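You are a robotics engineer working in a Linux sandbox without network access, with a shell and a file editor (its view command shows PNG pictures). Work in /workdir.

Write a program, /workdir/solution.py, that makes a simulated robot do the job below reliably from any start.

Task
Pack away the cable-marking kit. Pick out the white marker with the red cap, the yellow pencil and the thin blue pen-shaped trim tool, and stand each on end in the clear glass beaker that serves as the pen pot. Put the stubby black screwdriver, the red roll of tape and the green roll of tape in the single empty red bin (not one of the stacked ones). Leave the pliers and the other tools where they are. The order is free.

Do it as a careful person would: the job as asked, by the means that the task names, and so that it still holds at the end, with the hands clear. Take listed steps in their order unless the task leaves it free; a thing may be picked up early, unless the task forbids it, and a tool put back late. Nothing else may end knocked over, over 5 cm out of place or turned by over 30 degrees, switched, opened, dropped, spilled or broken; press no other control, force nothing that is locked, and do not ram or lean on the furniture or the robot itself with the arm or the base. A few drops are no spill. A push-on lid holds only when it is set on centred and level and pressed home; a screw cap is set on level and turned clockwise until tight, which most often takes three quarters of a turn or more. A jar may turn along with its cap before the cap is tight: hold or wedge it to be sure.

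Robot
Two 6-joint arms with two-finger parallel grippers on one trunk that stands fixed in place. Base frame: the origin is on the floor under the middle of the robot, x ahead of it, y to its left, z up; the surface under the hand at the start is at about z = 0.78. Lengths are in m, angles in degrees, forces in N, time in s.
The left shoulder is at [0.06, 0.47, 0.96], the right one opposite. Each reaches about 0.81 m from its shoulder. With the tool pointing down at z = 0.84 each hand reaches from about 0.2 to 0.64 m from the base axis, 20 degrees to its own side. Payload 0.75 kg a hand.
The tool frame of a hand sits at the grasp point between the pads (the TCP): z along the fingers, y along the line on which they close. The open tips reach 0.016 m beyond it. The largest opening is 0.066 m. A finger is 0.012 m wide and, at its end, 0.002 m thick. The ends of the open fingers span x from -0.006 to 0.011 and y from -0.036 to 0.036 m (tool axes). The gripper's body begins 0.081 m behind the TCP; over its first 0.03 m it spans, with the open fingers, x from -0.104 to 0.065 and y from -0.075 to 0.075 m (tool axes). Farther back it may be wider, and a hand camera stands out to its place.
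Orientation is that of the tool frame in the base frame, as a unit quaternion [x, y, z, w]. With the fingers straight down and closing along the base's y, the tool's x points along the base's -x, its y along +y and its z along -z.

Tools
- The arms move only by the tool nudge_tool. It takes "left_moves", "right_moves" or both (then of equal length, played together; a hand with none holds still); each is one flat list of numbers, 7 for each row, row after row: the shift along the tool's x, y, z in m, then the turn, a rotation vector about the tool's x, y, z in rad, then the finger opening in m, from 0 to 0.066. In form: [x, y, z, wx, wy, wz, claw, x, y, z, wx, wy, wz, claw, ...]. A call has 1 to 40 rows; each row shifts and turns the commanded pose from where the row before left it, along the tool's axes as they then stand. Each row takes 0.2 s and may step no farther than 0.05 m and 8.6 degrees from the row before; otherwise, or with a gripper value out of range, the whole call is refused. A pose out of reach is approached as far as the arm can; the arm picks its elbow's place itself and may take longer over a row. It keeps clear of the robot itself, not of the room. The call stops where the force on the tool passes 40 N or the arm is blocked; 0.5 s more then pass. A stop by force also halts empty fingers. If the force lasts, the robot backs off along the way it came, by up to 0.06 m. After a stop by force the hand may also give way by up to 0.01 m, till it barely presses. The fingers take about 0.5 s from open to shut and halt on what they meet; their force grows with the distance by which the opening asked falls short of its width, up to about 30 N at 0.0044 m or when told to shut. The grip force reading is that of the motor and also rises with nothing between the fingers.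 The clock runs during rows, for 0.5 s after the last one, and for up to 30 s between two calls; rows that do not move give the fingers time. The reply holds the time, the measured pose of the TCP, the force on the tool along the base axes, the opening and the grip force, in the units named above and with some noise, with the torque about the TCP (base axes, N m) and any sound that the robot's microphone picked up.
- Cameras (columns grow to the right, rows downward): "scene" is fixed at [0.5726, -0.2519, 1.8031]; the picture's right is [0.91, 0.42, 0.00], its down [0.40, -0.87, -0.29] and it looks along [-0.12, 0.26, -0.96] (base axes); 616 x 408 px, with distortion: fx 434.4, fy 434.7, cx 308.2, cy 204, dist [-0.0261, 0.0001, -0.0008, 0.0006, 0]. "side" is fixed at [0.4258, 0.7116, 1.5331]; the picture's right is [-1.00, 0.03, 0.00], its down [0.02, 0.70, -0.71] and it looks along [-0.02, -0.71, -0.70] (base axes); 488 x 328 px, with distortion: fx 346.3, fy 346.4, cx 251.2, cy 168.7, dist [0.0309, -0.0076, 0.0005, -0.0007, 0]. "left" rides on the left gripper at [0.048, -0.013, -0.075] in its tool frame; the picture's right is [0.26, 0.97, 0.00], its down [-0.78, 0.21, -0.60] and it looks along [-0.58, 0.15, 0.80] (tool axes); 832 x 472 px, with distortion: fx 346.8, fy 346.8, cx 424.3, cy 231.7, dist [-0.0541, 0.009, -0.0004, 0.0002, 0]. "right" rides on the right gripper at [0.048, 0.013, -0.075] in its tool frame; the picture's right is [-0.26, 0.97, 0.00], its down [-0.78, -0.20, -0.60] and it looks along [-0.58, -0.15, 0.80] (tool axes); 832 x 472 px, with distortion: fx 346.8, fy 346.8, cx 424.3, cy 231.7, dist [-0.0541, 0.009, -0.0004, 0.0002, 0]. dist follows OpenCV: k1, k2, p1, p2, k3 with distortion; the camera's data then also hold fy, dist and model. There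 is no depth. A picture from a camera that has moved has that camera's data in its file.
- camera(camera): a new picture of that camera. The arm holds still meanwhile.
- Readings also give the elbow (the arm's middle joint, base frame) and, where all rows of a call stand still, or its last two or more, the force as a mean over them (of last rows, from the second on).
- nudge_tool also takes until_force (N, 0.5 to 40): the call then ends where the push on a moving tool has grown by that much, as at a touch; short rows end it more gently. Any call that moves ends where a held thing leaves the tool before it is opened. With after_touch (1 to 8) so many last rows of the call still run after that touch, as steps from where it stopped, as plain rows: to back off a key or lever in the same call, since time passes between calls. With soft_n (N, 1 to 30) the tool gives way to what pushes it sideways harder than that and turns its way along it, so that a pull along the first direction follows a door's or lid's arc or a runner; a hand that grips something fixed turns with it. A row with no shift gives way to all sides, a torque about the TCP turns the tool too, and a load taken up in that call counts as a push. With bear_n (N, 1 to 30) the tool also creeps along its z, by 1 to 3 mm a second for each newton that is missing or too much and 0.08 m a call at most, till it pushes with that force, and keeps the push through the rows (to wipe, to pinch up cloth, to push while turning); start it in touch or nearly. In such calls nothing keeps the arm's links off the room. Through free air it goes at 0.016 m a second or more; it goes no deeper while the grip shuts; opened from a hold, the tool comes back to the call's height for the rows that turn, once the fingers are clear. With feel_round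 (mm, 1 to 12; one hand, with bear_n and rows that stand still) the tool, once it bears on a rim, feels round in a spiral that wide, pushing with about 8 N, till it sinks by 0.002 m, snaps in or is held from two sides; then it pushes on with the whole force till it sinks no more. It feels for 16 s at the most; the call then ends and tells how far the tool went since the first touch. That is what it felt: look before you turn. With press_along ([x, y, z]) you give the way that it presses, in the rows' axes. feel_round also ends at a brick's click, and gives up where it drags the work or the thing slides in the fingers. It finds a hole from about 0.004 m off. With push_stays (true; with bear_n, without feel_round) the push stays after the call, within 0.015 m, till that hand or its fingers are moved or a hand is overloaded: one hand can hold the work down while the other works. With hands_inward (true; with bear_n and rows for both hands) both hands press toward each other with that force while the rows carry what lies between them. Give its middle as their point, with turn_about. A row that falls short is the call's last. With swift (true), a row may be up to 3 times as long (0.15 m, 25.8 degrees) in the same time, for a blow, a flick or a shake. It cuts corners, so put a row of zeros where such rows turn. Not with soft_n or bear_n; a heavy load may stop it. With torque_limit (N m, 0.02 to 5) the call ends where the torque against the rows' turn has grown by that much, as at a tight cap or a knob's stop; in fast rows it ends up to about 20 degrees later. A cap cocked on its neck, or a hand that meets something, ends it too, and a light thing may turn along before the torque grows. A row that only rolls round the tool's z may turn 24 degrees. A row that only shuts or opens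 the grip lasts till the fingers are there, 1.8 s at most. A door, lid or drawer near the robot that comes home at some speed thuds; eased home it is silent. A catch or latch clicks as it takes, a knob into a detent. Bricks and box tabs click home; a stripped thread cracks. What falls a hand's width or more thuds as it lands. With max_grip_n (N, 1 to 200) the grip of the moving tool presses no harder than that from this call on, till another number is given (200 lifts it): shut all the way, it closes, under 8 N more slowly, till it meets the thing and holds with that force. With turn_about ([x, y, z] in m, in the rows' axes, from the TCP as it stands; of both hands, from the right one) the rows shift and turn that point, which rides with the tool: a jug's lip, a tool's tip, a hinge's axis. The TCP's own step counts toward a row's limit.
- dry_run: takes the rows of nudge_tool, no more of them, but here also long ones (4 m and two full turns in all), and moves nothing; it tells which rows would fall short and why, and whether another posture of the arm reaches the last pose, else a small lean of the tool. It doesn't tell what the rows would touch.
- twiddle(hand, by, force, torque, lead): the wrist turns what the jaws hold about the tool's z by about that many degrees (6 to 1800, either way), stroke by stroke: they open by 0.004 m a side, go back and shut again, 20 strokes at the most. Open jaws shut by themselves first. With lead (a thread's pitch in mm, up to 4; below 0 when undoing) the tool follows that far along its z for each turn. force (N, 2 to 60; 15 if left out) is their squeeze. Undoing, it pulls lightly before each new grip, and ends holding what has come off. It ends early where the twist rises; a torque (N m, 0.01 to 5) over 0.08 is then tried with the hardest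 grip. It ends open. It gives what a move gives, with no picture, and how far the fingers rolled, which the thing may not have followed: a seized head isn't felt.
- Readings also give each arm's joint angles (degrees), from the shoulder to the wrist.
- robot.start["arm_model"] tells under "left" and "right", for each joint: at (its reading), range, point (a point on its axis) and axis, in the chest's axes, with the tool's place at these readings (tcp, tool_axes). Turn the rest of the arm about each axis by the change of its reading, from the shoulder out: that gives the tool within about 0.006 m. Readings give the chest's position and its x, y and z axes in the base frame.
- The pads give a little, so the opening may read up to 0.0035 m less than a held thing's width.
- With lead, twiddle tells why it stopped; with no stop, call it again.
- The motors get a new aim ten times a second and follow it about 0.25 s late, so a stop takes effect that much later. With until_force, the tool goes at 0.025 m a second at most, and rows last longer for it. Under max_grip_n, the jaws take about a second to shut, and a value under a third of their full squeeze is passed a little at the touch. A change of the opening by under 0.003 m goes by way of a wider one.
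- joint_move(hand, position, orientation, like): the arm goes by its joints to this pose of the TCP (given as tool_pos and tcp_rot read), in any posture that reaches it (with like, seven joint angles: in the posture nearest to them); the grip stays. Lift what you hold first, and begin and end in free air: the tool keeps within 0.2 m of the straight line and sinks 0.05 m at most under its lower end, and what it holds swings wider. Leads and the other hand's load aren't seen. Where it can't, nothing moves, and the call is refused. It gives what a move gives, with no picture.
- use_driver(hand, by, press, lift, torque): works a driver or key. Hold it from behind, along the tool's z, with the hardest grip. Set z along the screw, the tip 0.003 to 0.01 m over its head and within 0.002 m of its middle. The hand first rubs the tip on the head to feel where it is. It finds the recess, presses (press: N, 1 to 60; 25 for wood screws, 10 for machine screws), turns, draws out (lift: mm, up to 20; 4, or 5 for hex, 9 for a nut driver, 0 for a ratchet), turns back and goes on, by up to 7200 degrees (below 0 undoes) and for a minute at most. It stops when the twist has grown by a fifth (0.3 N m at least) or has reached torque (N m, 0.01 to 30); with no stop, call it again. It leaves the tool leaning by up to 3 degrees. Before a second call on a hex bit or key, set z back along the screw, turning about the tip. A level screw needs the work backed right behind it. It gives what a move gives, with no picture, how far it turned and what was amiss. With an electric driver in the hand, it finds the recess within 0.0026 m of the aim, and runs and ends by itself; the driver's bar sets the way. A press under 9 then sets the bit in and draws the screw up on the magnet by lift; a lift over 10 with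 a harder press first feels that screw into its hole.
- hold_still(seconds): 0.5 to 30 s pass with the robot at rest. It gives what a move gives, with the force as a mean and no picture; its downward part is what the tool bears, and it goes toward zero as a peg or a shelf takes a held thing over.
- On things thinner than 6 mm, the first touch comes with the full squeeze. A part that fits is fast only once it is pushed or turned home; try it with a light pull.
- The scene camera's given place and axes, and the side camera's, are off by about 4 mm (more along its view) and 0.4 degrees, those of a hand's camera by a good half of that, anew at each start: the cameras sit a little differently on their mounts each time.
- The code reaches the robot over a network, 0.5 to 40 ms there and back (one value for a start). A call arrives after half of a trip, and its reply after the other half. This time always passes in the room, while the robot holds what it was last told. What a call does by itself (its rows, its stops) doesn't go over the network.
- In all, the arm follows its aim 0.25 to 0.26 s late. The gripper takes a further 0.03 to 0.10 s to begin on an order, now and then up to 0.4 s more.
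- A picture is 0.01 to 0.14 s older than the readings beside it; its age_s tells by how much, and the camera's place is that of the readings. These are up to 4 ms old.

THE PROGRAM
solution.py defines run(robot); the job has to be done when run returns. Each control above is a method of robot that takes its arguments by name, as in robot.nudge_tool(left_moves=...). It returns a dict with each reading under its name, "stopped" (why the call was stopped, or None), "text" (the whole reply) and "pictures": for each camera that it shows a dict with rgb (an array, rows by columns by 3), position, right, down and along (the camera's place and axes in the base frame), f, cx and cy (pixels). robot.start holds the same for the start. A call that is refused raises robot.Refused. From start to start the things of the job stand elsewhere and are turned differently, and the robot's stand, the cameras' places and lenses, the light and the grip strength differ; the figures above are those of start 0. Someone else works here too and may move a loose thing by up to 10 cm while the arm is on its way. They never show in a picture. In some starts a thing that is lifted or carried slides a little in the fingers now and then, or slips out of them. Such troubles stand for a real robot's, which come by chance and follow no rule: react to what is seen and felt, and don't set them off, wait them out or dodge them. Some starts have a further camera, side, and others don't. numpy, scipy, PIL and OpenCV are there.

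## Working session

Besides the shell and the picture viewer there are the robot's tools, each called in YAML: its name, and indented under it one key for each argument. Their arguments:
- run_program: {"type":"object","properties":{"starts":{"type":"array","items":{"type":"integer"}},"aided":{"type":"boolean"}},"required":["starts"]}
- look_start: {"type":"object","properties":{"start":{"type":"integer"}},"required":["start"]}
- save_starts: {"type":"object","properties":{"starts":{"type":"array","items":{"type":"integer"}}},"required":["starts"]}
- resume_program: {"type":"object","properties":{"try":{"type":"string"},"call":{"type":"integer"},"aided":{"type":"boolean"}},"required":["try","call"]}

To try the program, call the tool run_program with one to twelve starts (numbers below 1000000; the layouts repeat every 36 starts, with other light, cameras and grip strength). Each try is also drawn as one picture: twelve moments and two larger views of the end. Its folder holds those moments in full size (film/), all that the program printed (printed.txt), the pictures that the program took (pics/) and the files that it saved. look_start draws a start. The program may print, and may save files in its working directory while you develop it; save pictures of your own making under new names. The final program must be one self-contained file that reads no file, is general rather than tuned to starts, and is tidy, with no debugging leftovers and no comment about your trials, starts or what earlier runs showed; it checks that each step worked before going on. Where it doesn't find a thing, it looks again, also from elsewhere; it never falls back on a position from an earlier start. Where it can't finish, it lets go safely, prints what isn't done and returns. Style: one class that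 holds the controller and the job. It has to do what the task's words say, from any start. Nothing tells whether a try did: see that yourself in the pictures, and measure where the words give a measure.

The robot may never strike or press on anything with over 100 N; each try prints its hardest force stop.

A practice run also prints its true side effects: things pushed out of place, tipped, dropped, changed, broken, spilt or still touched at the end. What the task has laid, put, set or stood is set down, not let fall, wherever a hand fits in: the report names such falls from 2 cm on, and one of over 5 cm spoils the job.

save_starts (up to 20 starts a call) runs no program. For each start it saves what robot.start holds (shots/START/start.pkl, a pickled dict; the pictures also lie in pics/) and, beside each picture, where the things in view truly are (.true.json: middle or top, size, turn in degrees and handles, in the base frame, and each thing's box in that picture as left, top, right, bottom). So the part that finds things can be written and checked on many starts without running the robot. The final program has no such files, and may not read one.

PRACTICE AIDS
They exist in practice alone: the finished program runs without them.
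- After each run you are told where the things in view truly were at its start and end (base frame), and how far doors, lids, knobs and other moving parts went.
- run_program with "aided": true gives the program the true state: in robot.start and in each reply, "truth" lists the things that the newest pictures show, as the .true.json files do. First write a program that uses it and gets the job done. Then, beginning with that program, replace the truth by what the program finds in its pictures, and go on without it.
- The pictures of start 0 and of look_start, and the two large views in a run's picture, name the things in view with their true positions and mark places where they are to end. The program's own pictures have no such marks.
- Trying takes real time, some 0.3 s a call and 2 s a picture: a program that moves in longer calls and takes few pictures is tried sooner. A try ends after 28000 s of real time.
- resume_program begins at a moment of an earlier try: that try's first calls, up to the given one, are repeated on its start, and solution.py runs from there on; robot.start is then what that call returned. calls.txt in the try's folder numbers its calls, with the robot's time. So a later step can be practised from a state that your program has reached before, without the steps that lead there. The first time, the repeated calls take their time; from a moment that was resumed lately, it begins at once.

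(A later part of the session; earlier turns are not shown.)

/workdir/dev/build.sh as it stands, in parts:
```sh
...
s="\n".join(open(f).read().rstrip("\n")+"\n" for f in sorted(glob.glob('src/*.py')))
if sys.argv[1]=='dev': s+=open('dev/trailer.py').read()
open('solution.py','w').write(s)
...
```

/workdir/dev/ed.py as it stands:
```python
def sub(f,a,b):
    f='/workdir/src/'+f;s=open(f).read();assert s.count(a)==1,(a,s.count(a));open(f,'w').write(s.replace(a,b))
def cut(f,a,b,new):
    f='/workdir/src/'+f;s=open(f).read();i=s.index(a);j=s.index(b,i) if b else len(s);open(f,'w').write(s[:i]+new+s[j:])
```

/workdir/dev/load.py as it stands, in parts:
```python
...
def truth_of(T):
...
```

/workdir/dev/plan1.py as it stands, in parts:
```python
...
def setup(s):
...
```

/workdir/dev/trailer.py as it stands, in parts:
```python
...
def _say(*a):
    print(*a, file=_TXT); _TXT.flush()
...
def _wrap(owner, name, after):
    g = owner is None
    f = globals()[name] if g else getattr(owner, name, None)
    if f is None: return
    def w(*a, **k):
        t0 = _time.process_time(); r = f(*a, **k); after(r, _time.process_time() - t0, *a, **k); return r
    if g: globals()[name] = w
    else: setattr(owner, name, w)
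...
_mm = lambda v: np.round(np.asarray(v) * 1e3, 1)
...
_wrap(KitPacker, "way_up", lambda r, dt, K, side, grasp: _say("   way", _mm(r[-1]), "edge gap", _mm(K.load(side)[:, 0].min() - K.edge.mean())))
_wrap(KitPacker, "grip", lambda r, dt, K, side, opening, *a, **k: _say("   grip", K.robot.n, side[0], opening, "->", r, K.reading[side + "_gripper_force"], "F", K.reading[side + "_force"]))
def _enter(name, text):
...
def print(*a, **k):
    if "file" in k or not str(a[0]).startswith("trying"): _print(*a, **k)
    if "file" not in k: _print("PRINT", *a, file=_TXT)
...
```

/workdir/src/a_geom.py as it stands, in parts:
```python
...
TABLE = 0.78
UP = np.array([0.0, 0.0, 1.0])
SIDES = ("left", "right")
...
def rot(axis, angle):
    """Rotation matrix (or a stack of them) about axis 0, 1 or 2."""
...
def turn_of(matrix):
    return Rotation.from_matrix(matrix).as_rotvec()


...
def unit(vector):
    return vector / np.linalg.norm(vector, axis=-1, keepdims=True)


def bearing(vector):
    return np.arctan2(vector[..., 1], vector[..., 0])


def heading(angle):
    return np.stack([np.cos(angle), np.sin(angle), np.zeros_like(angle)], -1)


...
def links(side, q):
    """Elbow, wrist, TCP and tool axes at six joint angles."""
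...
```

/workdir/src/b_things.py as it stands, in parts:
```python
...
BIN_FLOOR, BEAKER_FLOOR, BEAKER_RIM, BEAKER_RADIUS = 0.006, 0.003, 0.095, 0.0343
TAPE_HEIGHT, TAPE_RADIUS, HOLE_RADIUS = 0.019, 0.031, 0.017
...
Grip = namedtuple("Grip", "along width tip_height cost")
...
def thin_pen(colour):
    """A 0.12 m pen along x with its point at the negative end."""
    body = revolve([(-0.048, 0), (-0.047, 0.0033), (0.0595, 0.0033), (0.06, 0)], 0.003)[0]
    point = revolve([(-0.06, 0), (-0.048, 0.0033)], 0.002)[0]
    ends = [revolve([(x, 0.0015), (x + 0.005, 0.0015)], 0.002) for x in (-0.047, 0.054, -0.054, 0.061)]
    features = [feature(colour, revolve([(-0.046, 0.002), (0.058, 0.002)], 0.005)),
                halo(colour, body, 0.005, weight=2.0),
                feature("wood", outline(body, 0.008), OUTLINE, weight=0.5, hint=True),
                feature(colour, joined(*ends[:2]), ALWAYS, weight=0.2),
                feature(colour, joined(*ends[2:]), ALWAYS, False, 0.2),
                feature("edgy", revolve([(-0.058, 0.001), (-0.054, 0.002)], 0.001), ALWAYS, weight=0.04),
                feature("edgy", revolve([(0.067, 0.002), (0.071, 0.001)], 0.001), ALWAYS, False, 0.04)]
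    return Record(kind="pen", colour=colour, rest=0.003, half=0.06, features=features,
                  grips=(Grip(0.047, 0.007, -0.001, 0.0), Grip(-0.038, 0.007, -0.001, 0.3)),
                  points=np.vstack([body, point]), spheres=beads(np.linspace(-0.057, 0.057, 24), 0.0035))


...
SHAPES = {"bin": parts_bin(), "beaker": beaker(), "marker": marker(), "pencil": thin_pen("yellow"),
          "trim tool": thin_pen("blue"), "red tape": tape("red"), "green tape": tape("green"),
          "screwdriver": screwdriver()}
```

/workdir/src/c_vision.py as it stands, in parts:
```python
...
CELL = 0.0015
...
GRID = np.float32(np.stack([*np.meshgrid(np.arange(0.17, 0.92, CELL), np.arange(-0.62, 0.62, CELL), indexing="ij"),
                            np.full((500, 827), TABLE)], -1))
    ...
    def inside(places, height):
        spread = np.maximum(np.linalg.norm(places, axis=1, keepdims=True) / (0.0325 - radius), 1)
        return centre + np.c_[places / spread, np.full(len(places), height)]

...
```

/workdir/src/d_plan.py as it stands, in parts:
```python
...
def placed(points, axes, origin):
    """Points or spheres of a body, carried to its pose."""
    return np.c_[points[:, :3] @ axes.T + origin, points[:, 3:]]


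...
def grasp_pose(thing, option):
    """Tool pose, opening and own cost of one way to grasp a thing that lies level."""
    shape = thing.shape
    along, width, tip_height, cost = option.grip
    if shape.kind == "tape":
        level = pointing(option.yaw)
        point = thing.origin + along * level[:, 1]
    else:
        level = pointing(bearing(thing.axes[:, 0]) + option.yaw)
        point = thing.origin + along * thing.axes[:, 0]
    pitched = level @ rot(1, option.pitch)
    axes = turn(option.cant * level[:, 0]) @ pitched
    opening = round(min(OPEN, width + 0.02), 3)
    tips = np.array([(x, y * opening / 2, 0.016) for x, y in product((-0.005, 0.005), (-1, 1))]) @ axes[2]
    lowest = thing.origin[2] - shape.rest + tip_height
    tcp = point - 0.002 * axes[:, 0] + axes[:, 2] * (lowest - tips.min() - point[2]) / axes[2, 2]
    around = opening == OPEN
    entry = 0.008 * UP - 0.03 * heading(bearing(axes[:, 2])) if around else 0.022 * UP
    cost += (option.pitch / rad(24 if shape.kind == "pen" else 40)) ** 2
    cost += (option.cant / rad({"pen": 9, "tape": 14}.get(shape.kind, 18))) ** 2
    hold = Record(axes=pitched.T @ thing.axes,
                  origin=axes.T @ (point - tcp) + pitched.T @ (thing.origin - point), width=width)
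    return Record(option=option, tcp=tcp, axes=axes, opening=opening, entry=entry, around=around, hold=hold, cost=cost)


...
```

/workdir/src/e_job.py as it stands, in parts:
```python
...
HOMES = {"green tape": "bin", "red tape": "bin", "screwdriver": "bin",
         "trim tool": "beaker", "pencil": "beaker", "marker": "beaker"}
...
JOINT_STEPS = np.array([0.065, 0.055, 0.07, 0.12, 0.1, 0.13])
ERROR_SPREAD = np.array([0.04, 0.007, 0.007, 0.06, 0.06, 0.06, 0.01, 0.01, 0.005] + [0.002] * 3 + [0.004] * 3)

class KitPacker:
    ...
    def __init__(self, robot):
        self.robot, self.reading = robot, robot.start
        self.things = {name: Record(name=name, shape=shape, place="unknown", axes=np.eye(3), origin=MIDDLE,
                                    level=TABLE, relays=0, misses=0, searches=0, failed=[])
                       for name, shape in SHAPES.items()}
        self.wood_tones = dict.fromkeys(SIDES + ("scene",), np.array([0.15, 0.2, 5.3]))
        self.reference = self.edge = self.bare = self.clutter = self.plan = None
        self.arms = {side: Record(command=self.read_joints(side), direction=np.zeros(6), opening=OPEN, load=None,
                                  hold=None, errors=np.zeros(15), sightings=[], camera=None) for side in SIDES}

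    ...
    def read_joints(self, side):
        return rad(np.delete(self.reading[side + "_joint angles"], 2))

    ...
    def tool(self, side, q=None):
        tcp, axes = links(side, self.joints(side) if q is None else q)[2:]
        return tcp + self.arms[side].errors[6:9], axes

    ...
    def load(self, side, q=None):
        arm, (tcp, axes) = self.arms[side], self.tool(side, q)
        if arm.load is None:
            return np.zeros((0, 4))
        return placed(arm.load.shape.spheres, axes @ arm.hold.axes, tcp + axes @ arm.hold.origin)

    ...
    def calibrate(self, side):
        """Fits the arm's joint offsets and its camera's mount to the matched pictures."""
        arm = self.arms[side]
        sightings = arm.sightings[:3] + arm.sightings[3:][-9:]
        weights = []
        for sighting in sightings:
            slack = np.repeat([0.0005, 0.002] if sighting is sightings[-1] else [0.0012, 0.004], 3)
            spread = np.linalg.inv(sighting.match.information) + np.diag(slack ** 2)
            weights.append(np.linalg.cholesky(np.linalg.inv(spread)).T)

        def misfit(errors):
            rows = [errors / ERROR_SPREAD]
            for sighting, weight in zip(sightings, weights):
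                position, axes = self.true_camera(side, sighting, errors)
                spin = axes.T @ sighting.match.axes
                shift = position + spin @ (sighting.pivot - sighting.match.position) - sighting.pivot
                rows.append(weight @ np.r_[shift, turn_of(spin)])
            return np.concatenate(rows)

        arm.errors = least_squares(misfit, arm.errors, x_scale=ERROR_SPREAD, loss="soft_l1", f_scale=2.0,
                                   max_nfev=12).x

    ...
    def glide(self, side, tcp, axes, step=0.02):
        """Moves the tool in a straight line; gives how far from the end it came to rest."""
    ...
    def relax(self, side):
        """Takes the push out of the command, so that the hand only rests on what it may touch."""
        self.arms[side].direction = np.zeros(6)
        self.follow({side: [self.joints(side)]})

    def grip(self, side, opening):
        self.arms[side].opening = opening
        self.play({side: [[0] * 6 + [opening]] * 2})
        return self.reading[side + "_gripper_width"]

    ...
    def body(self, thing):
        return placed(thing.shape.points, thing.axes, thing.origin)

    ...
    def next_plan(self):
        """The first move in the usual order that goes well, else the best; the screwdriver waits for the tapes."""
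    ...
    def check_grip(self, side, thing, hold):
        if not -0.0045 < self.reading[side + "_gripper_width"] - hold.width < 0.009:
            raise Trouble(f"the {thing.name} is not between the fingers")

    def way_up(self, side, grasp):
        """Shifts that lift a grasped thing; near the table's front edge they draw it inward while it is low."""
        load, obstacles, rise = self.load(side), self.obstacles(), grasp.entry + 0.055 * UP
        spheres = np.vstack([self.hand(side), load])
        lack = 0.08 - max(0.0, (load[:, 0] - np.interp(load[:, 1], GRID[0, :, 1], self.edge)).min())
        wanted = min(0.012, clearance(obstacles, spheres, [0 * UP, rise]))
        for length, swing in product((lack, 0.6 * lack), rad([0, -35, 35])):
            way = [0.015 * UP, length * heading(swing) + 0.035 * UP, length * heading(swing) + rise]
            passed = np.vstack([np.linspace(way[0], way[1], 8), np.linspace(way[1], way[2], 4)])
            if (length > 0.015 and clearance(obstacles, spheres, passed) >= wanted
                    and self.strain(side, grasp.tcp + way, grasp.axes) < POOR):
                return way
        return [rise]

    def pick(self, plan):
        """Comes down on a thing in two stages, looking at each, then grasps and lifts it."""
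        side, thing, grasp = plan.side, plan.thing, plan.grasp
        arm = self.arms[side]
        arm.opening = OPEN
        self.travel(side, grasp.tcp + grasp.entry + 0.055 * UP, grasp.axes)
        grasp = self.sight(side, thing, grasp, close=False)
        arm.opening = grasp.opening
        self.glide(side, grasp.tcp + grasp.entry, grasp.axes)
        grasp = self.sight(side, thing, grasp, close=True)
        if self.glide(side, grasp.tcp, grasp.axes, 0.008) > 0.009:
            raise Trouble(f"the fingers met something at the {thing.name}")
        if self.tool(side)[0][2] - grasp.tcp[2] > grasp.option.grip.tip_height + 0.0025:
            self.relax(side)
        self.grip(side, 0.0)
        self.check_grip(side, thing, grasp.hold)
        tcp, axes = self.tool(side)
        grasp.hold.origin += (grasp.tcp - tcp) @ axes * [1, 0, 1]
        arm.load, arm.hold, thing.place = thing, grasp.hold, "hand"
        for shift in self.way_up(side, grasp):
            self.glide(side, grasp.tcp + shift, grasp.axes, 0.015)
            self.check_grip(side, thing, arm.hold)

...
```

run_program:
  starts: [137,138,139,140,141,142,143,144,145,146,147,148]

```text
start 137: the program ran to its end; ended at 412 s after 161 calls; force stops 0; side effects: none; picture: runs/018_start137/film.png
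truly, at the start (base frame, m): marker pen middle [0.503, 0.275, 0.789], turned 26.0 degrees; lab beaker middle [0.516, 0.085, 0.827], turned 120.0 degrees; pencil middle [0.336, 0.216, 0.783], turned 45.0 degrees; trim tool middle [0.361, 0.015, 0.783], turned 127.0 degrees; stubby screwdriver middle [0.386, -0.37, 0.796], turned 92.0 degrees; stacking parts bin middle [0.391, -0.119, 0.82], turned 102.0 degrees; insulating tape middle [0.564, -0.187, 0.789], turned 118.0 degrees; insulating tape middle [0.603, 0.182, 0.789], turned -88.0 degrees
truly, at the end (base frame, m): marker pen middle [0.499, 0.08, 0.851], turned 78.0 degrees; lab beaker middle [0.516, 0.085, 0.827], turned 120.0 degrees; pencil middle [0.522, 0.083, 0.837], turned 112.0 degrees; trim tool middle [0.513, 0.075, 0.84], turned 170.0 degrees; stubby screwdriver middle [0.412, -0.113, 0.819], turned -166.0 degrees; stacking parts bin middle [0.391, -0.119, 0.82], turned 102.0 degrees; insulating tape middle [0.439, -0.109, 0.792], turned 106.0 degrees; insulating tape middle [0.357, -0.134, 0.792], turned 166.0 degrees; black test probe middle [0.48, -0.694, 0.79], turned -87.0 degrees
truly, parts that move: spray button slides from 0 (shut) to 6 (open) mm: -0 at the start, -0 to -0 on the way, -0 at the end

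start 138: the program ran to its end; ended at 416 s after 164 calls; force stops 0; side effects: none; picture: runs/018_start138/film.png
truly, at the start (base frame, m): marker pen middle [0.418, 0.246, 0.789], turned -83.0 degrees; lab beaker middle [0.519, 0.193, 0.827], turned 68.0 degrees; pencil middle [0.271, 0.286, 0.783], turned 43.0 degrees; trim tool middle [0.454, 0.047, 0.783], turned 71.0 degrees; stubby screwdriver middle [0.438, -0.292, 0.796], turned 88.0 degrees; stacking parts bin middle [0.369, -0.108, 0.82], turned 179.0 degrees; insulating tape middle [0.506, -0.17, 0.789], turned 152.0 degrees; insulating tape middle [0.624, 0.257, 0.789], turned 84.0 degrees; nine volt battery middle [0.61, -0.12, 0.804], turned -102.0 degrees
truly, at the end (base frame, m): marker pen middle [0.528, 0.187, 0.848], turned -173.0 degrees; lab beaker middle [0.519, 0.193, 0.827], turned 68.0 degrees; pencil middle [0.525, 0.208, 0.841], turned -9.0 degrees; trim tool middle [0.534, 0.194, 0.838], turned -25.0 degrees; stubby screwdriver middle [0.374, -0.091, 0.818], turned -82.0 degrees; stacking parts bin middle [0.369, -0.108, 0.82], turned 179.0 degrees; insulating tape middle [0.362, -0.134, 0.792], turned 155.0 degrees; insulating tape middle [0.372, -0.064, 0.792], turned -155.0 degrees; black test probe middle [0.43, -0.644, 0.79], turned -87.0 degrees; red test probe middle [0.43, -0.672, 0.79], turned -87.0 degrees; glass fuse middle [0.58, -0.45, 0.783], turned -20.0 degrees; blackened fuse middle [0.57, -0.35, 0.783], turned 10.0 degrees
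truly, parts that move: spray button slides from 0 (shut) to 6 (open) mm: -0 at the start, -0 to -0 on the way, -0 at the end

start 139: the program ran to its end; ended at 425 s after 161 calls; force stops 0; side effects: none; picture: runs/018_start139/film.png
truly, at the start (base frame, m): marker pen middle [0.441, 0.356, 0.789], turned 127.0 degrees; lab beaker middle [0.461, 0.132, 0.827], turned 82.0 degrees; pencil middle [0.281, 0.27, 0.783], turned 109.0 degrees; trim tool middle [0.295, 0.007, 0.783], turned 162.0 degrees; stubby screwdriver middle [0.375, -0.298, 0.796], turned -72.0 degrees; stacking parts bin middle [0.447, -0.057, 0.82], turned -113.0 degrees; insulating tape middle [0.515, -0.203, 0.789], turned 5.0 degrees; insulating tape middle [0.558, 0.232, 0.789], turned 70.0 degrees; nine volt battery middle [0.61, -0.12, 0.804], turned -102.0 degrees; power resistor middle [0.59, -0.25, 0.785], turned -75.0 degrees
truly, at the end (base frame, m): marker pen middle [0.481, 0.13, 0.852], turned 123.0 degrees; lab beaker middle [0.461, 0.132, 0.827], turned 82.0 degrees; pencil middle [0.455, 0.128, 0.836], turned -39.0 degrees; trim tool middle [0.467, 0.123, 0.84], turned -139.0 degrees; stubby screwdriver middle [0.434, -0.058, 0.818], turned -24.0 degrees; stacking parts bin middle [0.447, -0.057, 0.82], turned -113.0 degrees; insulating tape middle [0.482, -0.065, 0.792], turned 60.0 degrees; insulating tape middle [0.408, -0.049, 0.792], turned -5.0 degrees; black test probe middle [0.43, -0.644, 0.79], turned -87.0 degrees; red test probe middle [0.43, -0.672, 0.79], turned -87.0 degrees; glass fuse middle [0.58, -0.45, 0.783], turned -20.0 degrees; blackened fuse middle [0.57, -0.35, 0.783], turned 10.0 degrees

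start 140: the program ran to its end; ended at 411 s after 180 calls; force stops 0; side effects: none; picture: runs/018_start140/film.png
truly, at the start (base frame, m): marker pen middle [0.345, 0.269, 0.789], turned 159.0 degrees; lab beaker middle [0.412, 0.024, 0.827], turned -2.0 degrees; pencil middle [0.321, 0.171, 0.783], turned -63.0 degrees; trim tool middle [0.329, 0.009, 0.783], turned -9.0 degrees; stubby screwdriver middle [0.387, -0.243, 0.796], turned -139.0 degrees; stacking parts bin middle [0.396, -0.125, 0.82], turned 88.0 degrees; insulating tape middle [0.447, -0.371, 0.789], turned -29.0 degrees; insulating tape middle [0.567, 0.145, 0.789], turned 91.0 degrees; nine volt battery middle [0.61, -0.22, 0.804], turned -102.0 degrees; power resistor middle [0.59, -0.35, 0.785], turned -75.0 degrees; cross screwdriver middle [0.68, -0.09, 0.795], turned -28.0 degrees
truly, at the end (base frame, m): marker pen middle [0.412, 0.01, 0.85], turned 121.0 degrees; lab beaker middle [0.412, 0.024, 0.827], turned -2.0 degrees; pencil middle [0.429, 0.018, 0.841], turned -83.0 degrees; trim tool middle [0.42, 0.021, 0.837], turned 79.0 degrees; stubby screwdriver middle [0.403, -0.129, 0.816], turned -178.0 degrees; stacking parts bin middle [0.396, -0.125, 0.82], turned 88.0 degrees; insulating tape middle [0.442, -0.128, 0.792], turned 61.0 degrees; insulating tape middle [0.357, -0.129, 0.792], turned -33.0 degrees; black test probe middle [0.43, -0.744, 0.79], turned -87.0 degrees; blackened fuse middle [0.57, -0.45, 0.783], turned 10.0 degrees

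start 141: the program ran to its end; ended at 450 s after 178 calls; force stops 0; side effects: none; picture: runs/018_start141/film.png
truly, at the start (base frame, m): marker pen middle [0.491, 0.282, 0.789], turned -79.0 degrees; lab beaker middle [0.431, 0.064, 0.827], turned 6.0 degrees; pencil middle [0.357, 0.191, 0.783], turned 41.0 degrees; trim tool middle [0.322, 0.028, 0.783], turned 125.0 degrees; stubby screwdriver middle [0.396, -0.325, 0.796], turned 99.0 degrees; stacking parts bin middle [0.457, -0.109, 0.82], turned 102.0 degrees; insulating tape middle [0.519, -0.255, 0.789], turned 150.0 degrees; insulating tape middle [0.635, 0.206, 0.789], turned 159.0 degrees
truly, at the end (base frame, m): marker pen middle [0.419, 0.057, 0.85], turned 79.0 degrees; lab beaker middle [0.431, 0.065, 0.827], turned 5.0 degrees; pencil middle [0.434, 0.059, 0.837], turned 155.0 degrees; trim tool middle [0.438, 0.05, 0.841], turned -100.0 degrees; stubby screwdriver middle [0.457, -0.107, 0.819], turned 10.0 degrees; stacking parts bin middle [0.457, -0.109, 0.82], turned 102.0 degrees; insulating tape middle [0.434, -0.113, 0.792], turned -116.0 degrees; insulating tape middle [0.504, -0.097, 0.792], turned 165.0 degrees; black test probe middle [0.48, -0.694, 0.79], turned -87.0 degrees
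truly, parts that move: spray button slides from 0 (shut) to 6 (open) mm: -0 at the start, -0 to -0 on the way, -0 at the end

start 142: the program ran to its end; ended at 472 s after 181 calls; force stops 0; side effects: none; picture: runs/018_start142/film.png
truly, at the start (base frame, m): marker pen middle [0.496, 0.347, 0.789], turned -69.0 degrees; lab beaker middle [0.462, 0.121, 0.827], turned -102.0 degrees; pencil middle [0.31, 0.271, 0.783], turned 173.0 degrees; trim tool middle [0.283, 0.125, 0.783], turned 36.0 degrees; stubby screwdriver middle [0.359, -0.283, 0.796], turned 63.0 degrees; stacking parts bin middle [0.457, -0.071, 0.82], turned 158.0 degrees; insulating tape middle [0.458, -0.306, 0.789], turned -153.0 degrees; insulating tape middle [0.69, 0.24, 0.789], turned -32.0 degrees
truly, at the end (base frame, m): marker pen middle [0.47, 0.109, 0.848], turned -177.0 degrees; lab beaker middle [0.462, 0.121, 0.827], turned -102.0 degrees; pencil middle [0.473, 0.118, 0.84], turned 24.0 degrees; trim tool middle [0.469, 0.132, 0.839], turned -61.0 degrees; stubby screwdriver middle [0.48, -0.021, 0.797], turned 112.0 degrees; stacking parts bin middle [0.457, -0.071, 0.82], turned 158.0 degrees; insulating tape middle [0.446, -0.09, 0.811], turned -153.0 degrees; insulating tape middle [0.445, -0.089, 0.792], turned -59.0 degrees; black test probe middle [0.43, -0.644, 0.79], turned -87.0 degrees; red test probe middle [0.43, -0.672, 0.79], turned -87.0 degrees; glass fuse middle [0.58, -0.45, 0.783], turned -20.0 degrees
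truly, parts that move: spray button slides from 0 (shut) to 6 (open) mm: -0 at the start, -0 to -0 on the way, -0 at the end

start 143: the program ran to its end; ended at 416 s after 167 calls; force stops 0; side effects: none; picture: runs/018_start143/film.png
truly, at the start (base frame, m): marker pen middle [0.384, 0.366, 0.789], turned 35.0 degrees; lab beaker middle [0.517, 0.102, 0.827], turned 53.0 degrees; pencil middle [0.348, 0.213, 0.783], turned -136.0 degrees; trim tool middle [0.333, 0.063, 0.783], turned -76.0 degrees; stubby screwdriver middle [0.484, -0.175, 0.796], turned -159.0 degrees; stacking parts bin middle [0.323, -0.139, 0.82], turned 88.0 degrees; insulating tape middle [0.483, -0.311, 0.789], turned 164.0 degrees; insulating tape middle [0.546, 0.251, 0.789], turned -107.0 degrees; nine volt battery middle [0.61, -0.12, 0.804], turned -102.0 degrees; pliers middle [0.673, 0.128, 0.788], turned 18.0 degrees; power resistor middle [0.59, -0.25, 0.785], turned -75.0 degrees
truly, at the end (base frame, m): marker pen middle [0.528, 0.11, 0.851], turned -78.0 degrees; lab beaker middle [0.517, 0.102, 0.827], turned 52.0 degrees; pencil middle [0.507, 0.101, 0.837], turned 35.0 degrees; trim tool middle [0.52, 0.093, 0.837], turned -166.0 degrees; stubby screwdriver middle [0.336, -0.138, 0.818], turned 179.0 degrees; stacking parts bin middle [0.323, -0.139, 0.82], turned 88.0 degrees; insulating tape middle [0.296, -0.143, 0.792], turned -112.0 degrees; insulating tape middle [0.368, -0.139, 0.792], turned -149.0 degrees; black test probe middle [0.43, -0.644, 0.79], turned -87.0 degrees; red test probe middle [0.43, -0.672, 0.79], turned -87.0 degrees; glass fuse middle [0.58, -0.45, 0.783], turned -20.0 degrees
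truly, parts that move: spray button slides from 0 (shut) to 6 (open) mm: -0 at the start, -0 to -0 on the way, -0 at the end

start 144: the program ran to its end; ended at 396 s after 148 calls; force stops 0; side effects: none; picture: runs/018_start144/film.png
truly, at the start (base frame, m): marker pen middle [0.511, 0.299, 0.789], turned 94.0 degrees; lab beaker middle [0.47, 0.14, 0.827], turned -11.0 degrees; pencil middle [0.464, 0.281, 0.783], turned 2.0 degrees; trim tool middle [0.387, 0.096, 0.783], turned -180.0 degrees; stubby screwdriver middle [0.451, -0.178, 0.796], turned -61.0 degrees; stacking parts bin middle [0.48, -0.05, 0.82], turned -90.0 degrees; insulating tape middle [0.522, -0.28, 0.789], turned 172.0 degrees; insulating tape middle [0.617, 0.241, 0.789], turned 46.0 degrees
truly, at the end (base frame, m): marker pen middle [0.481, 0.136, 0.852], turned -91.0 degrees; lab beaker middle [0.47, 0.14, 0.827], turned -11.0 degrees; pencil middle [0.49, 0.146, 0.84], turned -121.0 degrees; trim tool middle [0.47, 0.13, 0.837], turned -126.0 degrees; stubby screwdriver middle [0.463, -0.054, 0.819], turned 15.0 degrees; stacking parts bin middle [0.48, -0.05, 0.82], turned -90.0 degrees; insulating tape middle [0.506, -0.036, 0.792], turned -106.0 degrees; insulating tape middle [0.437, -0.062, 0.792], turned -72.0 degrees; black test probe middle [0.48, -0.644, 0.79], turned -87.0 degrees; red test probe middle [0.48, -0.671, 0.79], turned -87.0 degrees

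start 145: the program ran to its end; ended at 393 s after 154 calls; force stops 0; side effects: none; picture: runs/018_start145/film.png
truly, at the start (base frame, m): marker pen middle [0.315, 0.15, 0.789], turned -177.0 degrees; lab beaker middle [0.461, 0.009, 0.827], turned -19.0 degrees; pencil middle [0.422, 0.183, 0.783], turned 20.0 degrees; trim tool middle [0.346, 0.016, 0.783], turned 52.0 degrees; stubby screwdriver middle [0.306, -0.417, 0.796], turned 119.0 degrees; stacking parts bin middle [0.336, -0.109, 0.82], turned -86.0 degrees; insulating tape middle [0.488, -0.329, 0.789], turned 132.0 degrees; insulating tape middle [0.648, 0.131, 0.789], turned 104.0 degrees; nine volt battery middle [0.61, -0.22, 0.804], turned -102.0 degrees; power resistor middle [0.59, -0.35, 0.785], turned -75.0 degrees; blackened fuse middle [0.57, -0.45, 0.783], turned 10.0 degrees
truly, at the end (base frame, m): marker pen middle [0.461, 0.022, 0.852], turned -170.0 degrees; lab beaker middle [0.461, 0.009, 0.827], turned -19.0 degrees; pencil middle [0.464, -0.001, 0.838], turned -140.0 degrees; trim tool middle [0.47, 0.012, 0.837], turned -75.0 degrees; stubby screwdriver middle [0.327, -0.113, 0.818], turned -174.0 degrees; stacking parts bin middle [0.336, -0.109, 0.82], turned -86.0 degrees; insulating tape middle [0.359, -0.111, 0.792], turned -149.0 degrees; insulating tape middle [0.288, -0.117, 0.792], turned -9.0 degrees; black test probe middle [0.43, -0.744, 0.79], turned -87.0 degrees; blackened fuse middle [0.57, -0.45, 0.783], turned 10.0 degrees
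truly, parts that move: spray button slides from 0 (shut) to 6 (open) mm: -0 at the start, -0 to -0 on the way, -0 at the end

start 146: the program ran to its end; ended at 368 s after 149 calls; force stops 0; side effects: none; picture: runs/018_start146/film.png
truly, at the start (base frame, m): marker pen middle [0.433, 0.288, 0.789], turned 59.0 degrees; lab beaker middle [0.564, 0.047, 0.827], turned -4.0 degrees; pencil middle [0.421, 0.11, 0.783], turned 165.0 degrees; trim tool middle [0.382, 0.014, 0.783], turned 88.0 degrees; stubby screwdriver middle [0.451, -0.363, 0.796], turned -176.0 degrees; stacking parts bin middle [0.401, -0.1, 0.82], turned 80.0 degrees; insulating tape middle [0.523, -0.285, 0.789], turned -19.0 degrees; insulating tape middle [0.554, 0.143, 0.789], turned 55.0 degrees
truly, at the end (base frame, m): marker pen middle [0.583, 0.049, 0.85], turned 144.0 degrees; lab beaker middle [0.564, 0.047, 0.827], turned -4.0 degrees; pencil middle [0.566, 0.03, 0.84], turned -36.0 degrees; trim tool middle [0.575, 0.038, 0.84], turned -135.0 degrees; stubby screwdriver middle [0.422, -0.106, 0.819], turned 176.0 degrees; stacking parts bin middle [0.401, -0.1, 0.82], turned 80.0 degrees; insulating tape middle [0.448, -0.109, 0.792], turned 63.0 degrees; insulating tape middle [0.364, -0.098, 0.792], turned -40.0 degrees; black test probe middle [0.48, -0.694, 0.79], turned -87.0 degrees
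truly, parts that move: spray button slides from 0 (shut) to 6 (open) mm: -0 at the start, -0 to -0 on the way, -0 at the end

start 147: the program ran to its end; ended at 498 s after 184 calls; force stops 0; side effects: none; picture: runs/018_start147/film.png
truly, at the start (base frame, m): marker pen middle [0.419, 0.324, 0.789], turned -142.0 degrees; lab beaker middle [0.541, 0.112, 0.827], turned -75.0 degrees; pencil middle [0.323, 0.177, 0.783], turned -65.0 degrees; trim tool middle [0.381, 0.094, 0.783], turned 93.0 degrees; stubby screwdriver middle [0.325, -0.217, 0.796], turned -80.0 degrees; stacking parts bin middle [0.467, -0.05, 0.82], turned -122.0 degrees; insulating tape middle [0.54, -0.318, 0.789], turned -117.0 degrees; insulating tape middle [0.564, 0.223, 0.789], turned 132.0 degrees
truly, at the end (base frame, m): marker pen middle [0.534, 0.096, 0.851], turned -39.0 degrees; lab beaker middle [0.541, 0.112, 0.827], turned -75.0 degrees; pencil middle [0.551, 0.103, 0.838], turned 113.0 degrees; trim tool middle [0.53, 0.112, 0.839], turned -17.0 degrees; stubby screwdriver middle [0.464, -0.046, 0.837], turned -38.0 degrees; stacking parts bin middle [0.467, -0.05, 0.82], turned -122.0 degrees; insulating tape middle [0.437, -0.03, 0.811], turned -54.0 degrees; insulating tape middle [0.441, -0.03, 0.792], turned 14.0 degrees; black test probe middle [0.48, -0.644, 0.79], turned -87.0 degrees; red test probe middle [0.48, -0.672, 0.79], turned -87.0 degrees
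truly, parts that move: spray button slides from 0 (shut) to 6 (open) mm: -0 at the start, -0 to -0 on the way, -0 at the end

start 148: the program ran to its end; ended at 445 s after 178 calls; force stops 0; side effects: none; picture: runs/018_start148/film.png
truly, at the start (base frame, m): marker pen middle [0.447, 0.239, 0.789], turned 164.0 degrees; lab beaker middle [0.597, 0.02, 0.827], turned 106.0 degrees; pencil middle [0.561, 0.219, 0.783], turned 2.0 degrees; trim tool middle [0.468, 0.067, 0.783], turned -45.0 degrees; stubby screwdriver middle [0.423, -0.333, 0.796], turned -15.0 degrees; stacking parts bin middle [0.401, -0.151, 0.82], turned -5.0 degrees; insulating tape middle [0.566, -0.312, 0.789], turned -153.0 degrees; insulating tape middle [0.653, 0.188, 0.789], turned 61.0 degrees
truly, at the end (base frame, m): marker pen middle [0.594, 0.027, 0.852], turned 144.0 degrees; lab beaker middle [0.597, 0.02, 0.827], turned 106.0 degrees; pencil middle [0.602, 0.02, 0.837], turned -82.0 degrees; trim tool middle [0.605, 0.03, 0.84], turned -80.0 degrees; stubby screwdriver middle [0.404, -0.169, 0.818], turned 81.0 degrees; stacking parts bin middle [0.401, -0.151, 0.82], turned -5.0 degrees; insulating tape middle [0.4, -0.201, 0.792], turned -154.0 degrees; insulating tape middle [0.406, -0.12, 0.792], turned 139.0 degrees
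truly, parts that move: spray button slides from 0 (shut) to 6 (open) mm: -0 at the start, -0 to -0 on the way, -0 at the end
```

```bash
cd /workdir; grep -E "PRINT|SEARCH|SOUND|STOP" runs/018_*/log.txt | cut -c10-120; cd dev; cat > dist.py <<'E'
from load import *
import json
rows=[]
for s in range(36):
    T={};A=[]
    for f in glob.glob(f'/workdir/shots/{s}/pics/*.true.json'):
        th=json.load(open(f))['things'];T={**truth_of(th),**T};A+=th
    pl=[t['centre'] for t in A if t['name']=='pliers']
    if not pl: print(s,'no pliers',len(T));continue
    off=np.array(pl[0])-[.723,.078,0];off[2]=0
    rows.append((s,off,T))
print([tuple(np.round(o[:2],2)) for s,o,T in rows][:5])
for n in SHAPES:
    P=np.array([T[n][0]-o for s,o,T in rows if n in T]);print(n,len(P),P.min(0)[:2].round(3),P.max(0)[:2].round(3),P.mean(0)[:2].round(3))
import itertools
for a,b in itertools.combinations(SHAPES,2):
    d=[]
    for s,o,T in rows:
        if a in T and b in T:
            pa,pb=[placed(SHAPES[n].points,rot(2,T[n][1]),T[n][0])[:,:2] for n in(a,b)]
            d.append(cKDTree(pa).query(pb)[0].min())
    if min(d)<.05:print(a,b,np.sort(d)[:4].round(3))
pickle.dump(rows,open('/tmp/layouts.pkl','wb'))
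E
python3 dist.py
```

```text
start137/log.txt:PRINT trying again: the trim tool is not where it was
start138/log.txt:PRINT trying again: the trim tool is not between the fingers
start139/log.txt:PRINT trying again: the pencil is not where it was
start140/log.txt:   STOP 106 stopped in row 2 (left hand): the held thing left the tool; the commanded pose is 
start140/log.txt:PRINT trying again: stopped in row 2 (left hand): the held thing left the tool; the commanded 
start140/log.txt:   STOP 123 stopped in row 9 (left hand): the held thing left the tool; the commanded pose is 
start140/log.txt:PRINT trying again: stopped in row 9 (left hand): the held thing left the tool; the commanded 
start141/log.txt:PRINT trying again: the red tape is not where it was
start142/log.txt:   STOP 78 stopped in row 7 (right hand): the held thing left the tool; the commanded pose is 
start142/log.txt:PRINT trying again: stopped in row 7 (right hand): the held thing left the tool; the commanded
start147/log.txt:   STOP 85 stopped in row 5 (left hand): the held thing left the tool; the commanded pose is n
start147/log.txt:PRINT trying again: stopped in row 5 (left hand): the held thing left the tool; the commanded 
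start147/log.txt:SEARCH t=238 n=92 trim tool
start147/log.txt:PRINT trying again: the pencil is not where it was
start148/log.txt:PRINT trying again: the trim tool is not between the fingers
start148/log.txt:PRINT trying again: the pencil is not between the fingers
0 no pliers 8
1 no pliers 8
2 no pliers 8
3 no pliers 8
4 no pliers 8
5 no pliers 8
6 no pliers 8
7 no pliers 8
8 no pliers 8
10 no pliers 8
11 no pliers 8
12 no pliers 8
13 no pliers 8
14 no pliers 8
16 no pliers 8
17 no pliers 8
18 no pliers 8
19 no pliers 8
21 no pliers 8
22 no pliers 8
23 no pliers 8
27 no pliers 8
28 no pliers 8
29 no pliers 8
32 no pliers 8
33 no pliers 8
34 no pliers 8
[(np.float64(-0.05), np.float64(0.05)), (np.float64(-0.05), np.float64(0.0)), (np.float64(-0.05), np.float64(0.05)), (np.float64(-0.05), np.float64(0.05)), (np.float64(-0.05), np.float64(0.0))]
bin 9 [ 0.373 -0.189] [ 0.517 -0.072] [ 0.44  -0.119]
beaker 9 [0.49  0.027] [0.57  0.153] [0.537 0.084]
marker 9 [0.384 0.196] [0.498 0.316] [0.45  0.264]
pencil 9 [0.321 0.043] [0.406 0.236] [0.365 0.162]
trim tool 9 [ 0.334 -0.048] [0.504 0.114] [0.385 0.022]
red tape 9 [ 0.447 -0.361] [ 0.565 -0.22 ] [ 0.53  -0.297]
green tape 9 [0.557 0.174] [0.735 0.216] [0.643 0.193]
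screwdriver 9 [ 0.298 -0.368] [ 0.558 -0.214] [ 0.397 -0.297]
bin trim tool [0.017 0.062 0.067 0.067]
bin red tape [0.036 0.056 0.056 0.085]
bin screwdriver [0.026 0.051 0.096 0.1  ]
beaker marker [0.046 0.05  0.1   0.113]
beaker trim tool [0.034 0.056 0.084 0.087]
marker pencil [0.029 0.058 0.071 0.078]
marker green tape [0.035 0.061 0.072 0.147]
pencil trim tool [0.024 0.033 0.059 0.07 ]
```

```bash
cd /workdir; for s in 138 148; do grep -B5 "not between" runs/018_start$s/log.txt | cut -c1-110; done; cd dev; cat > plan2.py <<'E'
from plan1 import *
def shuffle(K,rng):
    room=cv2.distanceTransform(np.uint8(K.bare|(GRID[...,0]<K.edge+.005)),cv2.DIST_L2,3)*CELL;done=[]
    for t in K.things.values():
        o=t.origin.copy()
        for i in range(500):
            t.origin=o+np.r_[rng.uniform(-.05,.05,2)*(1+i/200),0];t.axes=rot(2,rng.uniform(0,6.28)) if t.shape.kind not in('tape','beaker') else np.eye(3)
            if t.name=='green tape':t.origin[0]=min(t.origin[0],o[0]+.015)
            if t.name=='bin':t.origin[0]=min(t.origin[0],max(o[0],.5)+.01)
            P=K.body(t)[::3,:2];ij=np.int32((P-GRID[0,0,:2])/CELL)
            if room[ij[:,0],ij[:,1]].min()<.012 or P[:,0].min()<K.edge.mean()-.01:continue
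            if all(d.query(P)[0].min()>.017 for d in done):break
        done.append(cKDTree(P))
for seed in map(int,sys.argv[1:]):
    K=setup(seed%36);shuffle(K,np.random.default_rng(seed));t0=time.time();o='%d'%seed;worst=0
    for i in range(14):
        p=K.next_plan()
        if p is None:break
        t,r,g=p.thing,p.release,p.grasp
        t.axes=r.axes@g.hold.axes;t.origin=r.tcp+r.axes@g.hold.origin;t.place=r.goal;z=t.origin[2];ex=''
        if r.goal=='table':t.relays+=1;t.origin[2]=TABLE+t.shape.rest;t.axes=rot(2,bearing(t.axes[:,0]))
        if r.goal=='bin':
            n=sum(np.hypot(*(u.origin-t.origin)[:2])<.028 for u in K.inside('bin') if u is not t);t.origin[2]=TABLE+BIN_FLOOR+t.shape.rest+n*TAPE_HEIGHT;t.axes=rot(2,bearing(t.axes[:,0]));ex='^%df%.0f'%(n,(z-t.origin[2])*1e3)
        if r.goal=='beaker':
            b=K.things['beaker'].origin;ra=t.shape.spheres[0,3];f=r.params[2]*heading(r.params[0])+r.params[3]*heading(r.params[0]+np.pi/2);up=unit(.092*UP+(.033-ra)*unit(unit(heading(r.params[0]))*.02-f)-f)
            ac=heading(bearing(up)+np.pi/2);t.axes=np.c_[up,ac,np.cross(up,ac)];t.origin=b+f+.003*UP+t.shape.half*up;ex='f%.0f'%(r.params[4]*1e3)
        o+='|%s%s%s %.0f+%.0f %s'%(t.name[:2],p.side[0].upper(),'>T'*(r.goal=='table'),p.cost-r.cost,r.cost,ex);worst=max(worst,p.cost)
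    print('%5.1f'%worst,o,[n for n in HOMES if K.things[n].place!=HOMES[n]],'%.0fs'%(time.time()-t0),flush=True)
E
export OMP_NUM_THREADS=1; nohup python3 plan2.py $(seq 1008 1043) > /tmp/p2a.txt 2>&1 &
nohup python3 plan2.py $(seq 1044 1079) > /tmp/p2b.txt 2>&1 &
sleep 5
```

```text
   table trim tool table 1 0.012 True 0.97 sh 0.58 [448.6  64.1 783. ] yaw 160  0.2s
   glide 80 l to [400.9  81.4 795.3] off [-0.2 -0.4  1.1] 0.2 deg Fz 4.6 w 0.027 
   grip 81 l 0.0 -> 0.0055 29.2 F [2.1, -5.2, 7.7]
   way [ 0.  0. 77.] edge gap 148.3
   glide 82 l to [400.9  81.4 872.3] off [ 0.6 -1.6  0.3] 0.3 deg Fz -8.4 w 0.0002 HOLD 
PRINT trying again: the trim tool is not between the fingers
   grain 80 False 0.70 shift [-0.2  2.5 -0.3] 0.3s
   table trim tool table 1 0.012 True 0.97 sh 0.48 [461.1  60.8 783. ] yaw 46  0.2s
   glide 81 l to [430.7  31.8 796.8] off [-2.2 -0.2  2. ] 0.4 deg Fz 6.8 w 0.0267 
   relax 82 [428.5  32.1 796.4] [14.5, -18.4, -1.4] 0.0
   grip 83 l 0.0 -> 0.0 23.1 F [10.9, -13.0, -0.3]
PRINT trying again: the trim tool is not between the fingers
--
   grain 118 False 0.74 shift [ 0.5  1.1 -0. ] 0.2s
   table pencil table 1 0.012 True 0.97 sh 0.48 [554.3 216.  783. ] yaw 90  0.1s
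   glide 119 l to [554.2 265.  795. ] off [ 1.  -1.5  2.5] 0.3 deg Fz 5.1 w 0.0269 
   relax 120 [554.5 262.5 796.5] [0.2, 0.7, -2.2] 0.1
   grip 121 l 0.0 -> 0.0 22.7 F [-0.4, 0.7, -1.5]
PRINT trying again: the pencil is not between the fingers
```

View /workdir/runs/018_start147/film.png

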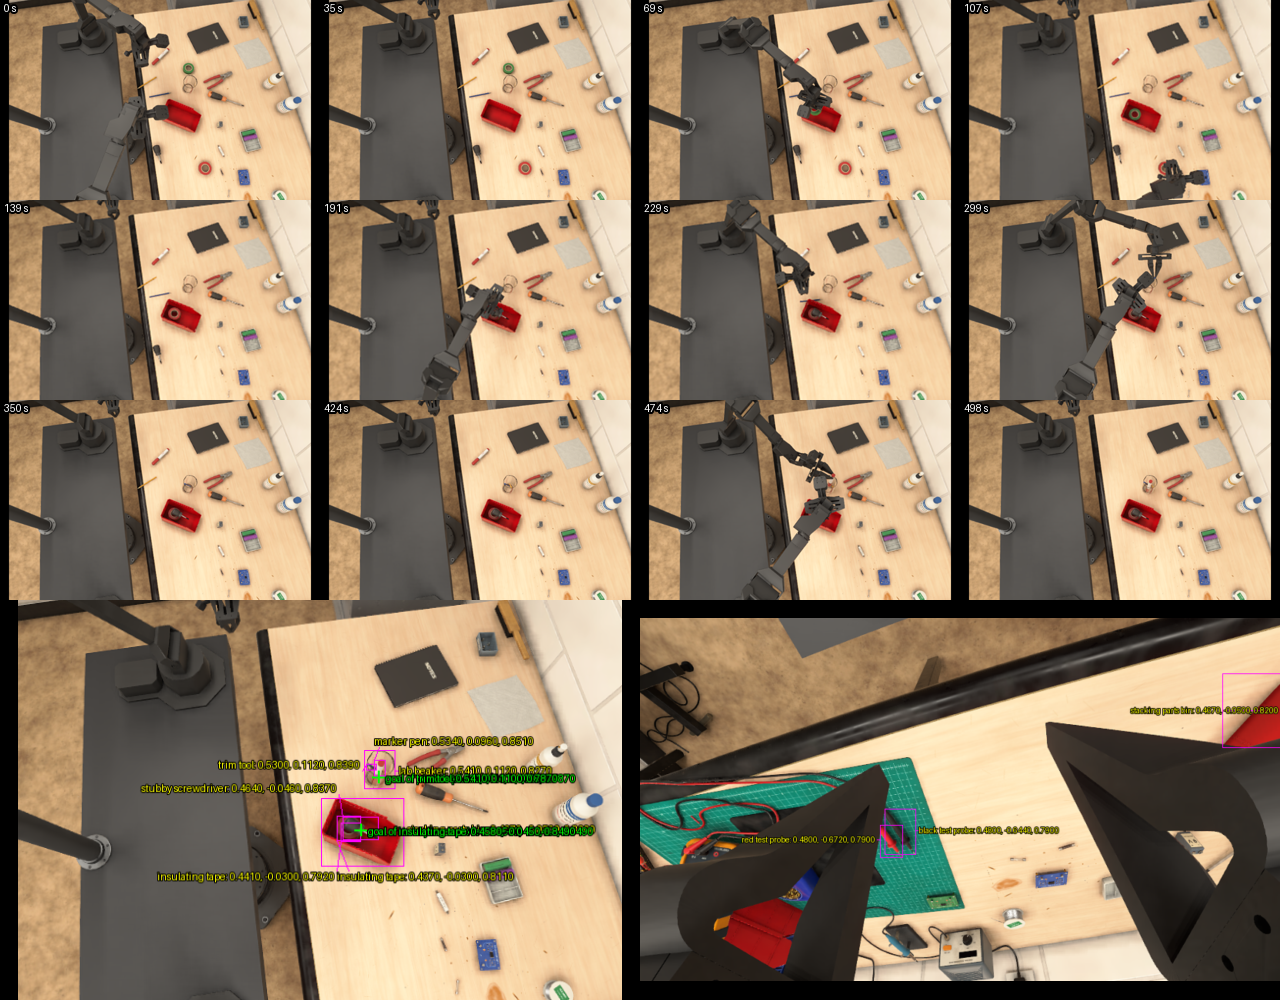

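```bash
cd /workdir/dev; cp -r ../src /tmp/src_018; python3 - <<'E'
from ed import *
sub('e_job.py','''        if self.tool(side)[0][2] - grasp.tcp[2] > grasp.option.grip.tip_height + 0.0025:
            self.relax(side)
        self.grip(side, 0.0)
        self.check_grip(side, thing, grasp.hold)
''','''        touch = self.feel_table(side, grasp)
        self.grip(side, 0.0)
        self.check_grip(side, thing, grasp.hold)
        if touch:
            arm.touches.append(touch)
            self.calibrate(side)
''')
sub('e_job.py','''    def way_up(self''','''    def feel_table(self, side, grasp):
        """For a thin thing, lowers the fingertips onto the table. Where they rest on it, gives that touch."""
        thin, before = grasp.option.grip.tip_height == 0, np.inf
        for depth in np.arange(0.0, 0.011 if thin else 0.001, 0.0025):
            if depth:
                self.glide(side, grasp.tcp - depth * UP, grasp.axes)
            height = self.tool(side)[0][2] - grasp.tcp[2]
            if height + depth > (0.0025 if before - height < 0.001 else 0.0045):
                self.relax(side)
                return Record(q=self.read_joints(side), tip=grasp.tip)
            before = height
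        return None

    def way_up(self''')
sub('e_job.py','''                rows.append(weight @ np.r_[shift, turn_of(spin)])
''','''                rows.append(weight @ np.r_[shift, turn_of(spin)])
            for touch in arm.touches:
                tcp, axes = links(side, touch.q + errors[:6])[2:]
                rows.append([((tcp + errors[6:9] + axes @ touch.tip)[2] - TABLE) / 0.0012])
''')
sub('e_job.py','''to the matched pictures."""''','''to the matched pictures and the touches of the table."""''')
sub('e_job.py','''hold=None, errors=np.zeros(15), sightings=[], camera=None) for side in SIDES}''','''hold=None, errors=np.zeros(15), sightings=[], touches=[], camera=None)
                     for side in SIDES}''')
sub('e_job.py','0.01, 0.01, 0.005] + [0.002] * 3 + [0.004] * 3)','0.01, 0.01, 0.005, 0.0025, 0.002, 0.003] + [0.004] * 3)')
sub('b_things.py','Grip(0.047, 0.007, -0.001, 0.0), Grip(-0.038, 0.007, -0.001, 0.3)','Grip(0.047, 0.007, 0.0, 0.0), Grip(-0.038, 0.007, 0.0, 0.3)')
cut('d_plan.py','    tips = np.array','    around = opening','''    tips = np.array([(x, y * opening / 2, 0.016) for x, y in product((-0.005, 0.005), (-1, 1))])
    tip = tips[np.argmin(tips @ axes[2])]
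    lowest = thing.origin[2] - shape.rest + tip_height
    tcp = point - 0.002 * axes[:, 0] + axes[:, 2] * (lowest - tip @ axes[2] - point[2]) / axes[2, 2]
''')
sub('d_plan.py','''    return Record(option=option, tcp=tcp, axes=axes, opening=opening, entry=entry, around=around, hold=hold, cost=cost)''',
'''    return Record(option=option, tcp=tcp, axes=axes, opening=opening, tip=tip, entry=entry, around=around, hold=hold,
                  cost=cost)''')
s=open('trailer.py').read()
s=s.replace('''_wrap(KitPacker, "grip",''','''_wrap(KitPacker, "feel_table", lambda r, dt, K, side, grasp: r and _say("   touch", side, _mm((K.tool(side)[0] + K.tool(side)[1] @ grasp.tip)[2] - TABLE), "w%.0f" % (grasp.hold.width * 1e3)))
_wrap(KitPacker, "grip",''',1)
open('trailer.py','w').write(s)
E
grep -n "thing.level\|\.level" ../src/*.py; sleep 420; cat /tmp/p2a.txt /tmp/p2b.txt
```

```text
../src/e_job.py:256:        level = thing.level if radius == NEAR else TABLE
../src/e_job.py:287:        thing.level = fit.origin[2] - thing.shape.rest
../src/e_job.py:692:        thing.place, thing.level, arm.load = release.goal, TABLE, None
  5.1 1008|grL 2+1 ^0f5|reR 1+2 ^1f6|scR 0+5 ^2f5|trL 1+0 f5|peL 0+0 f5|maL 1+2 f4 [] 43s
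  6.3 1009|grL 4+2 ^0f11|reR 0+0 ^0f3|scR 0+4 ^1f9|trL 1+1 f4|peL 0+1 f8|maL 0+3 f5 [] 31s
  3.2 1010|grL 1+3 ^0f10|reR 0+0 ^0f3|scR 1+1 ^1f3|trL 0+1 f6|peL 0+1 f9|maL 0+3 f5 [] 37s
  3.8 1011|grL>T 0+2 |grR 0+0 ^0f3|reR 0+0 ^0f2|scR 0+4 ^1f9|trL 0+1 f8|peL 0+0 f5|maL 0+2 f6 [] 71s
  3.2 1012|grL>T 2+1 |grR 0+0 ^0f3|reR 1+0 ^0f3|scR 0+3 ^1f7|trL 0+1 f3|peL 0+1 f9|maL 0+3 f5 [] 62s
  4.7 1013|grL 1+2 ^0f7|reR 0+2 ^1f6|scR 0+5 ^2f6|trR 0+1 f9|peL 0+0 f5|maL 0+4 f12 [] 68s
  3.5 1014|grL>T 1+0 |grR 1+0 ^0f2|reR 0+0 ^0f3|scR 0+3 ^1f7|trL 1+1 f8|peL 0+1 f10|maL 0+3 f6 [] 65s
  4.9 1015|grL 1+4 ^0f13|reR 0+0 ^0f3|scR 0+4 ^1f9|trL 1+1 f5|peL 0+1 f9|maL 0+3 f6 [] 54s
  7.3 1016|grL>T 7+0 |grR 1+2 ^0f7|reR 1+3 ^1f9|scR 0+6 ^2f9|trL 1+2 f14|peL 0+1 f10|maL 1+2 f7 [] 80s
  3.2 1044|grL 1+1 ^0f5|reR 0+2 ^0f9|scR 1+1 ^1f3|trL 1+1 f4|peL 1+0 f5|maL 0+3 f6 [] 42s
  3.7 1045|grL 1+1 ^0f8|reR 0+0 ^0f2|scR 0+4 ^1f9|trL 0+1 f8|peL 0+0 f6|maL 0+2 f6 [] 33s
  4.9 1046|grL>T 1+1 |grR 0+1 ^0f2|reR 0+2 ^1f6|scR 0+5 ^2f5|trL 0+1 f6|peL 0+1 f6|maL 0+3 f6 [] 75s
  2.9 1047|grL 1+2 ^0f11|reR 1+0 ^0f3|scR 1+1 ^1f3|trL 1+1 f7|peL 0+1 f4|maL 0+2 f4 [] 41s
  3.3 1048|grL>T 2+1 |grR 0+0 ^0f2|reR 3+0 ^0f2|scR 1+1 ^1f3|trL 0+1 f9|peL 0+2 f9|maL 0+3 f7 [] 56s
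  4.2 1049|grL 1+3 ^0f11|reR 0+0 ^0f3|scR 0+4 ^1f9|trR 0+1 f9|peL 0+0 f5|maL 0+4 f7 [] 56s
  3.8 1050|grL>T 1+0 |grR 1+0 ^0f2|reR 0+0 ^0f2|scR 1+1 ^1f3|trL 1+1 f8|peL 0+1 f5|maL 0+4 f9 [] 68s
  2.9 1051|grL>T 0+1 |grR 1+0 ^0f3|reR 0+0 ^0f2|scR 1+1 ^1f3|trL 1+1 f6|peL 0+1 f10|maL 0+3 f6 [] 68s
  7.7 1052|grL>T 8+0 |grL 0+6 ^0f16|reR 1+3 ^0f13|scR 0+3 ^1f6|trR 0+1 f9|peL 0+1 f8|maL 0+4 f4 [] 74s
```

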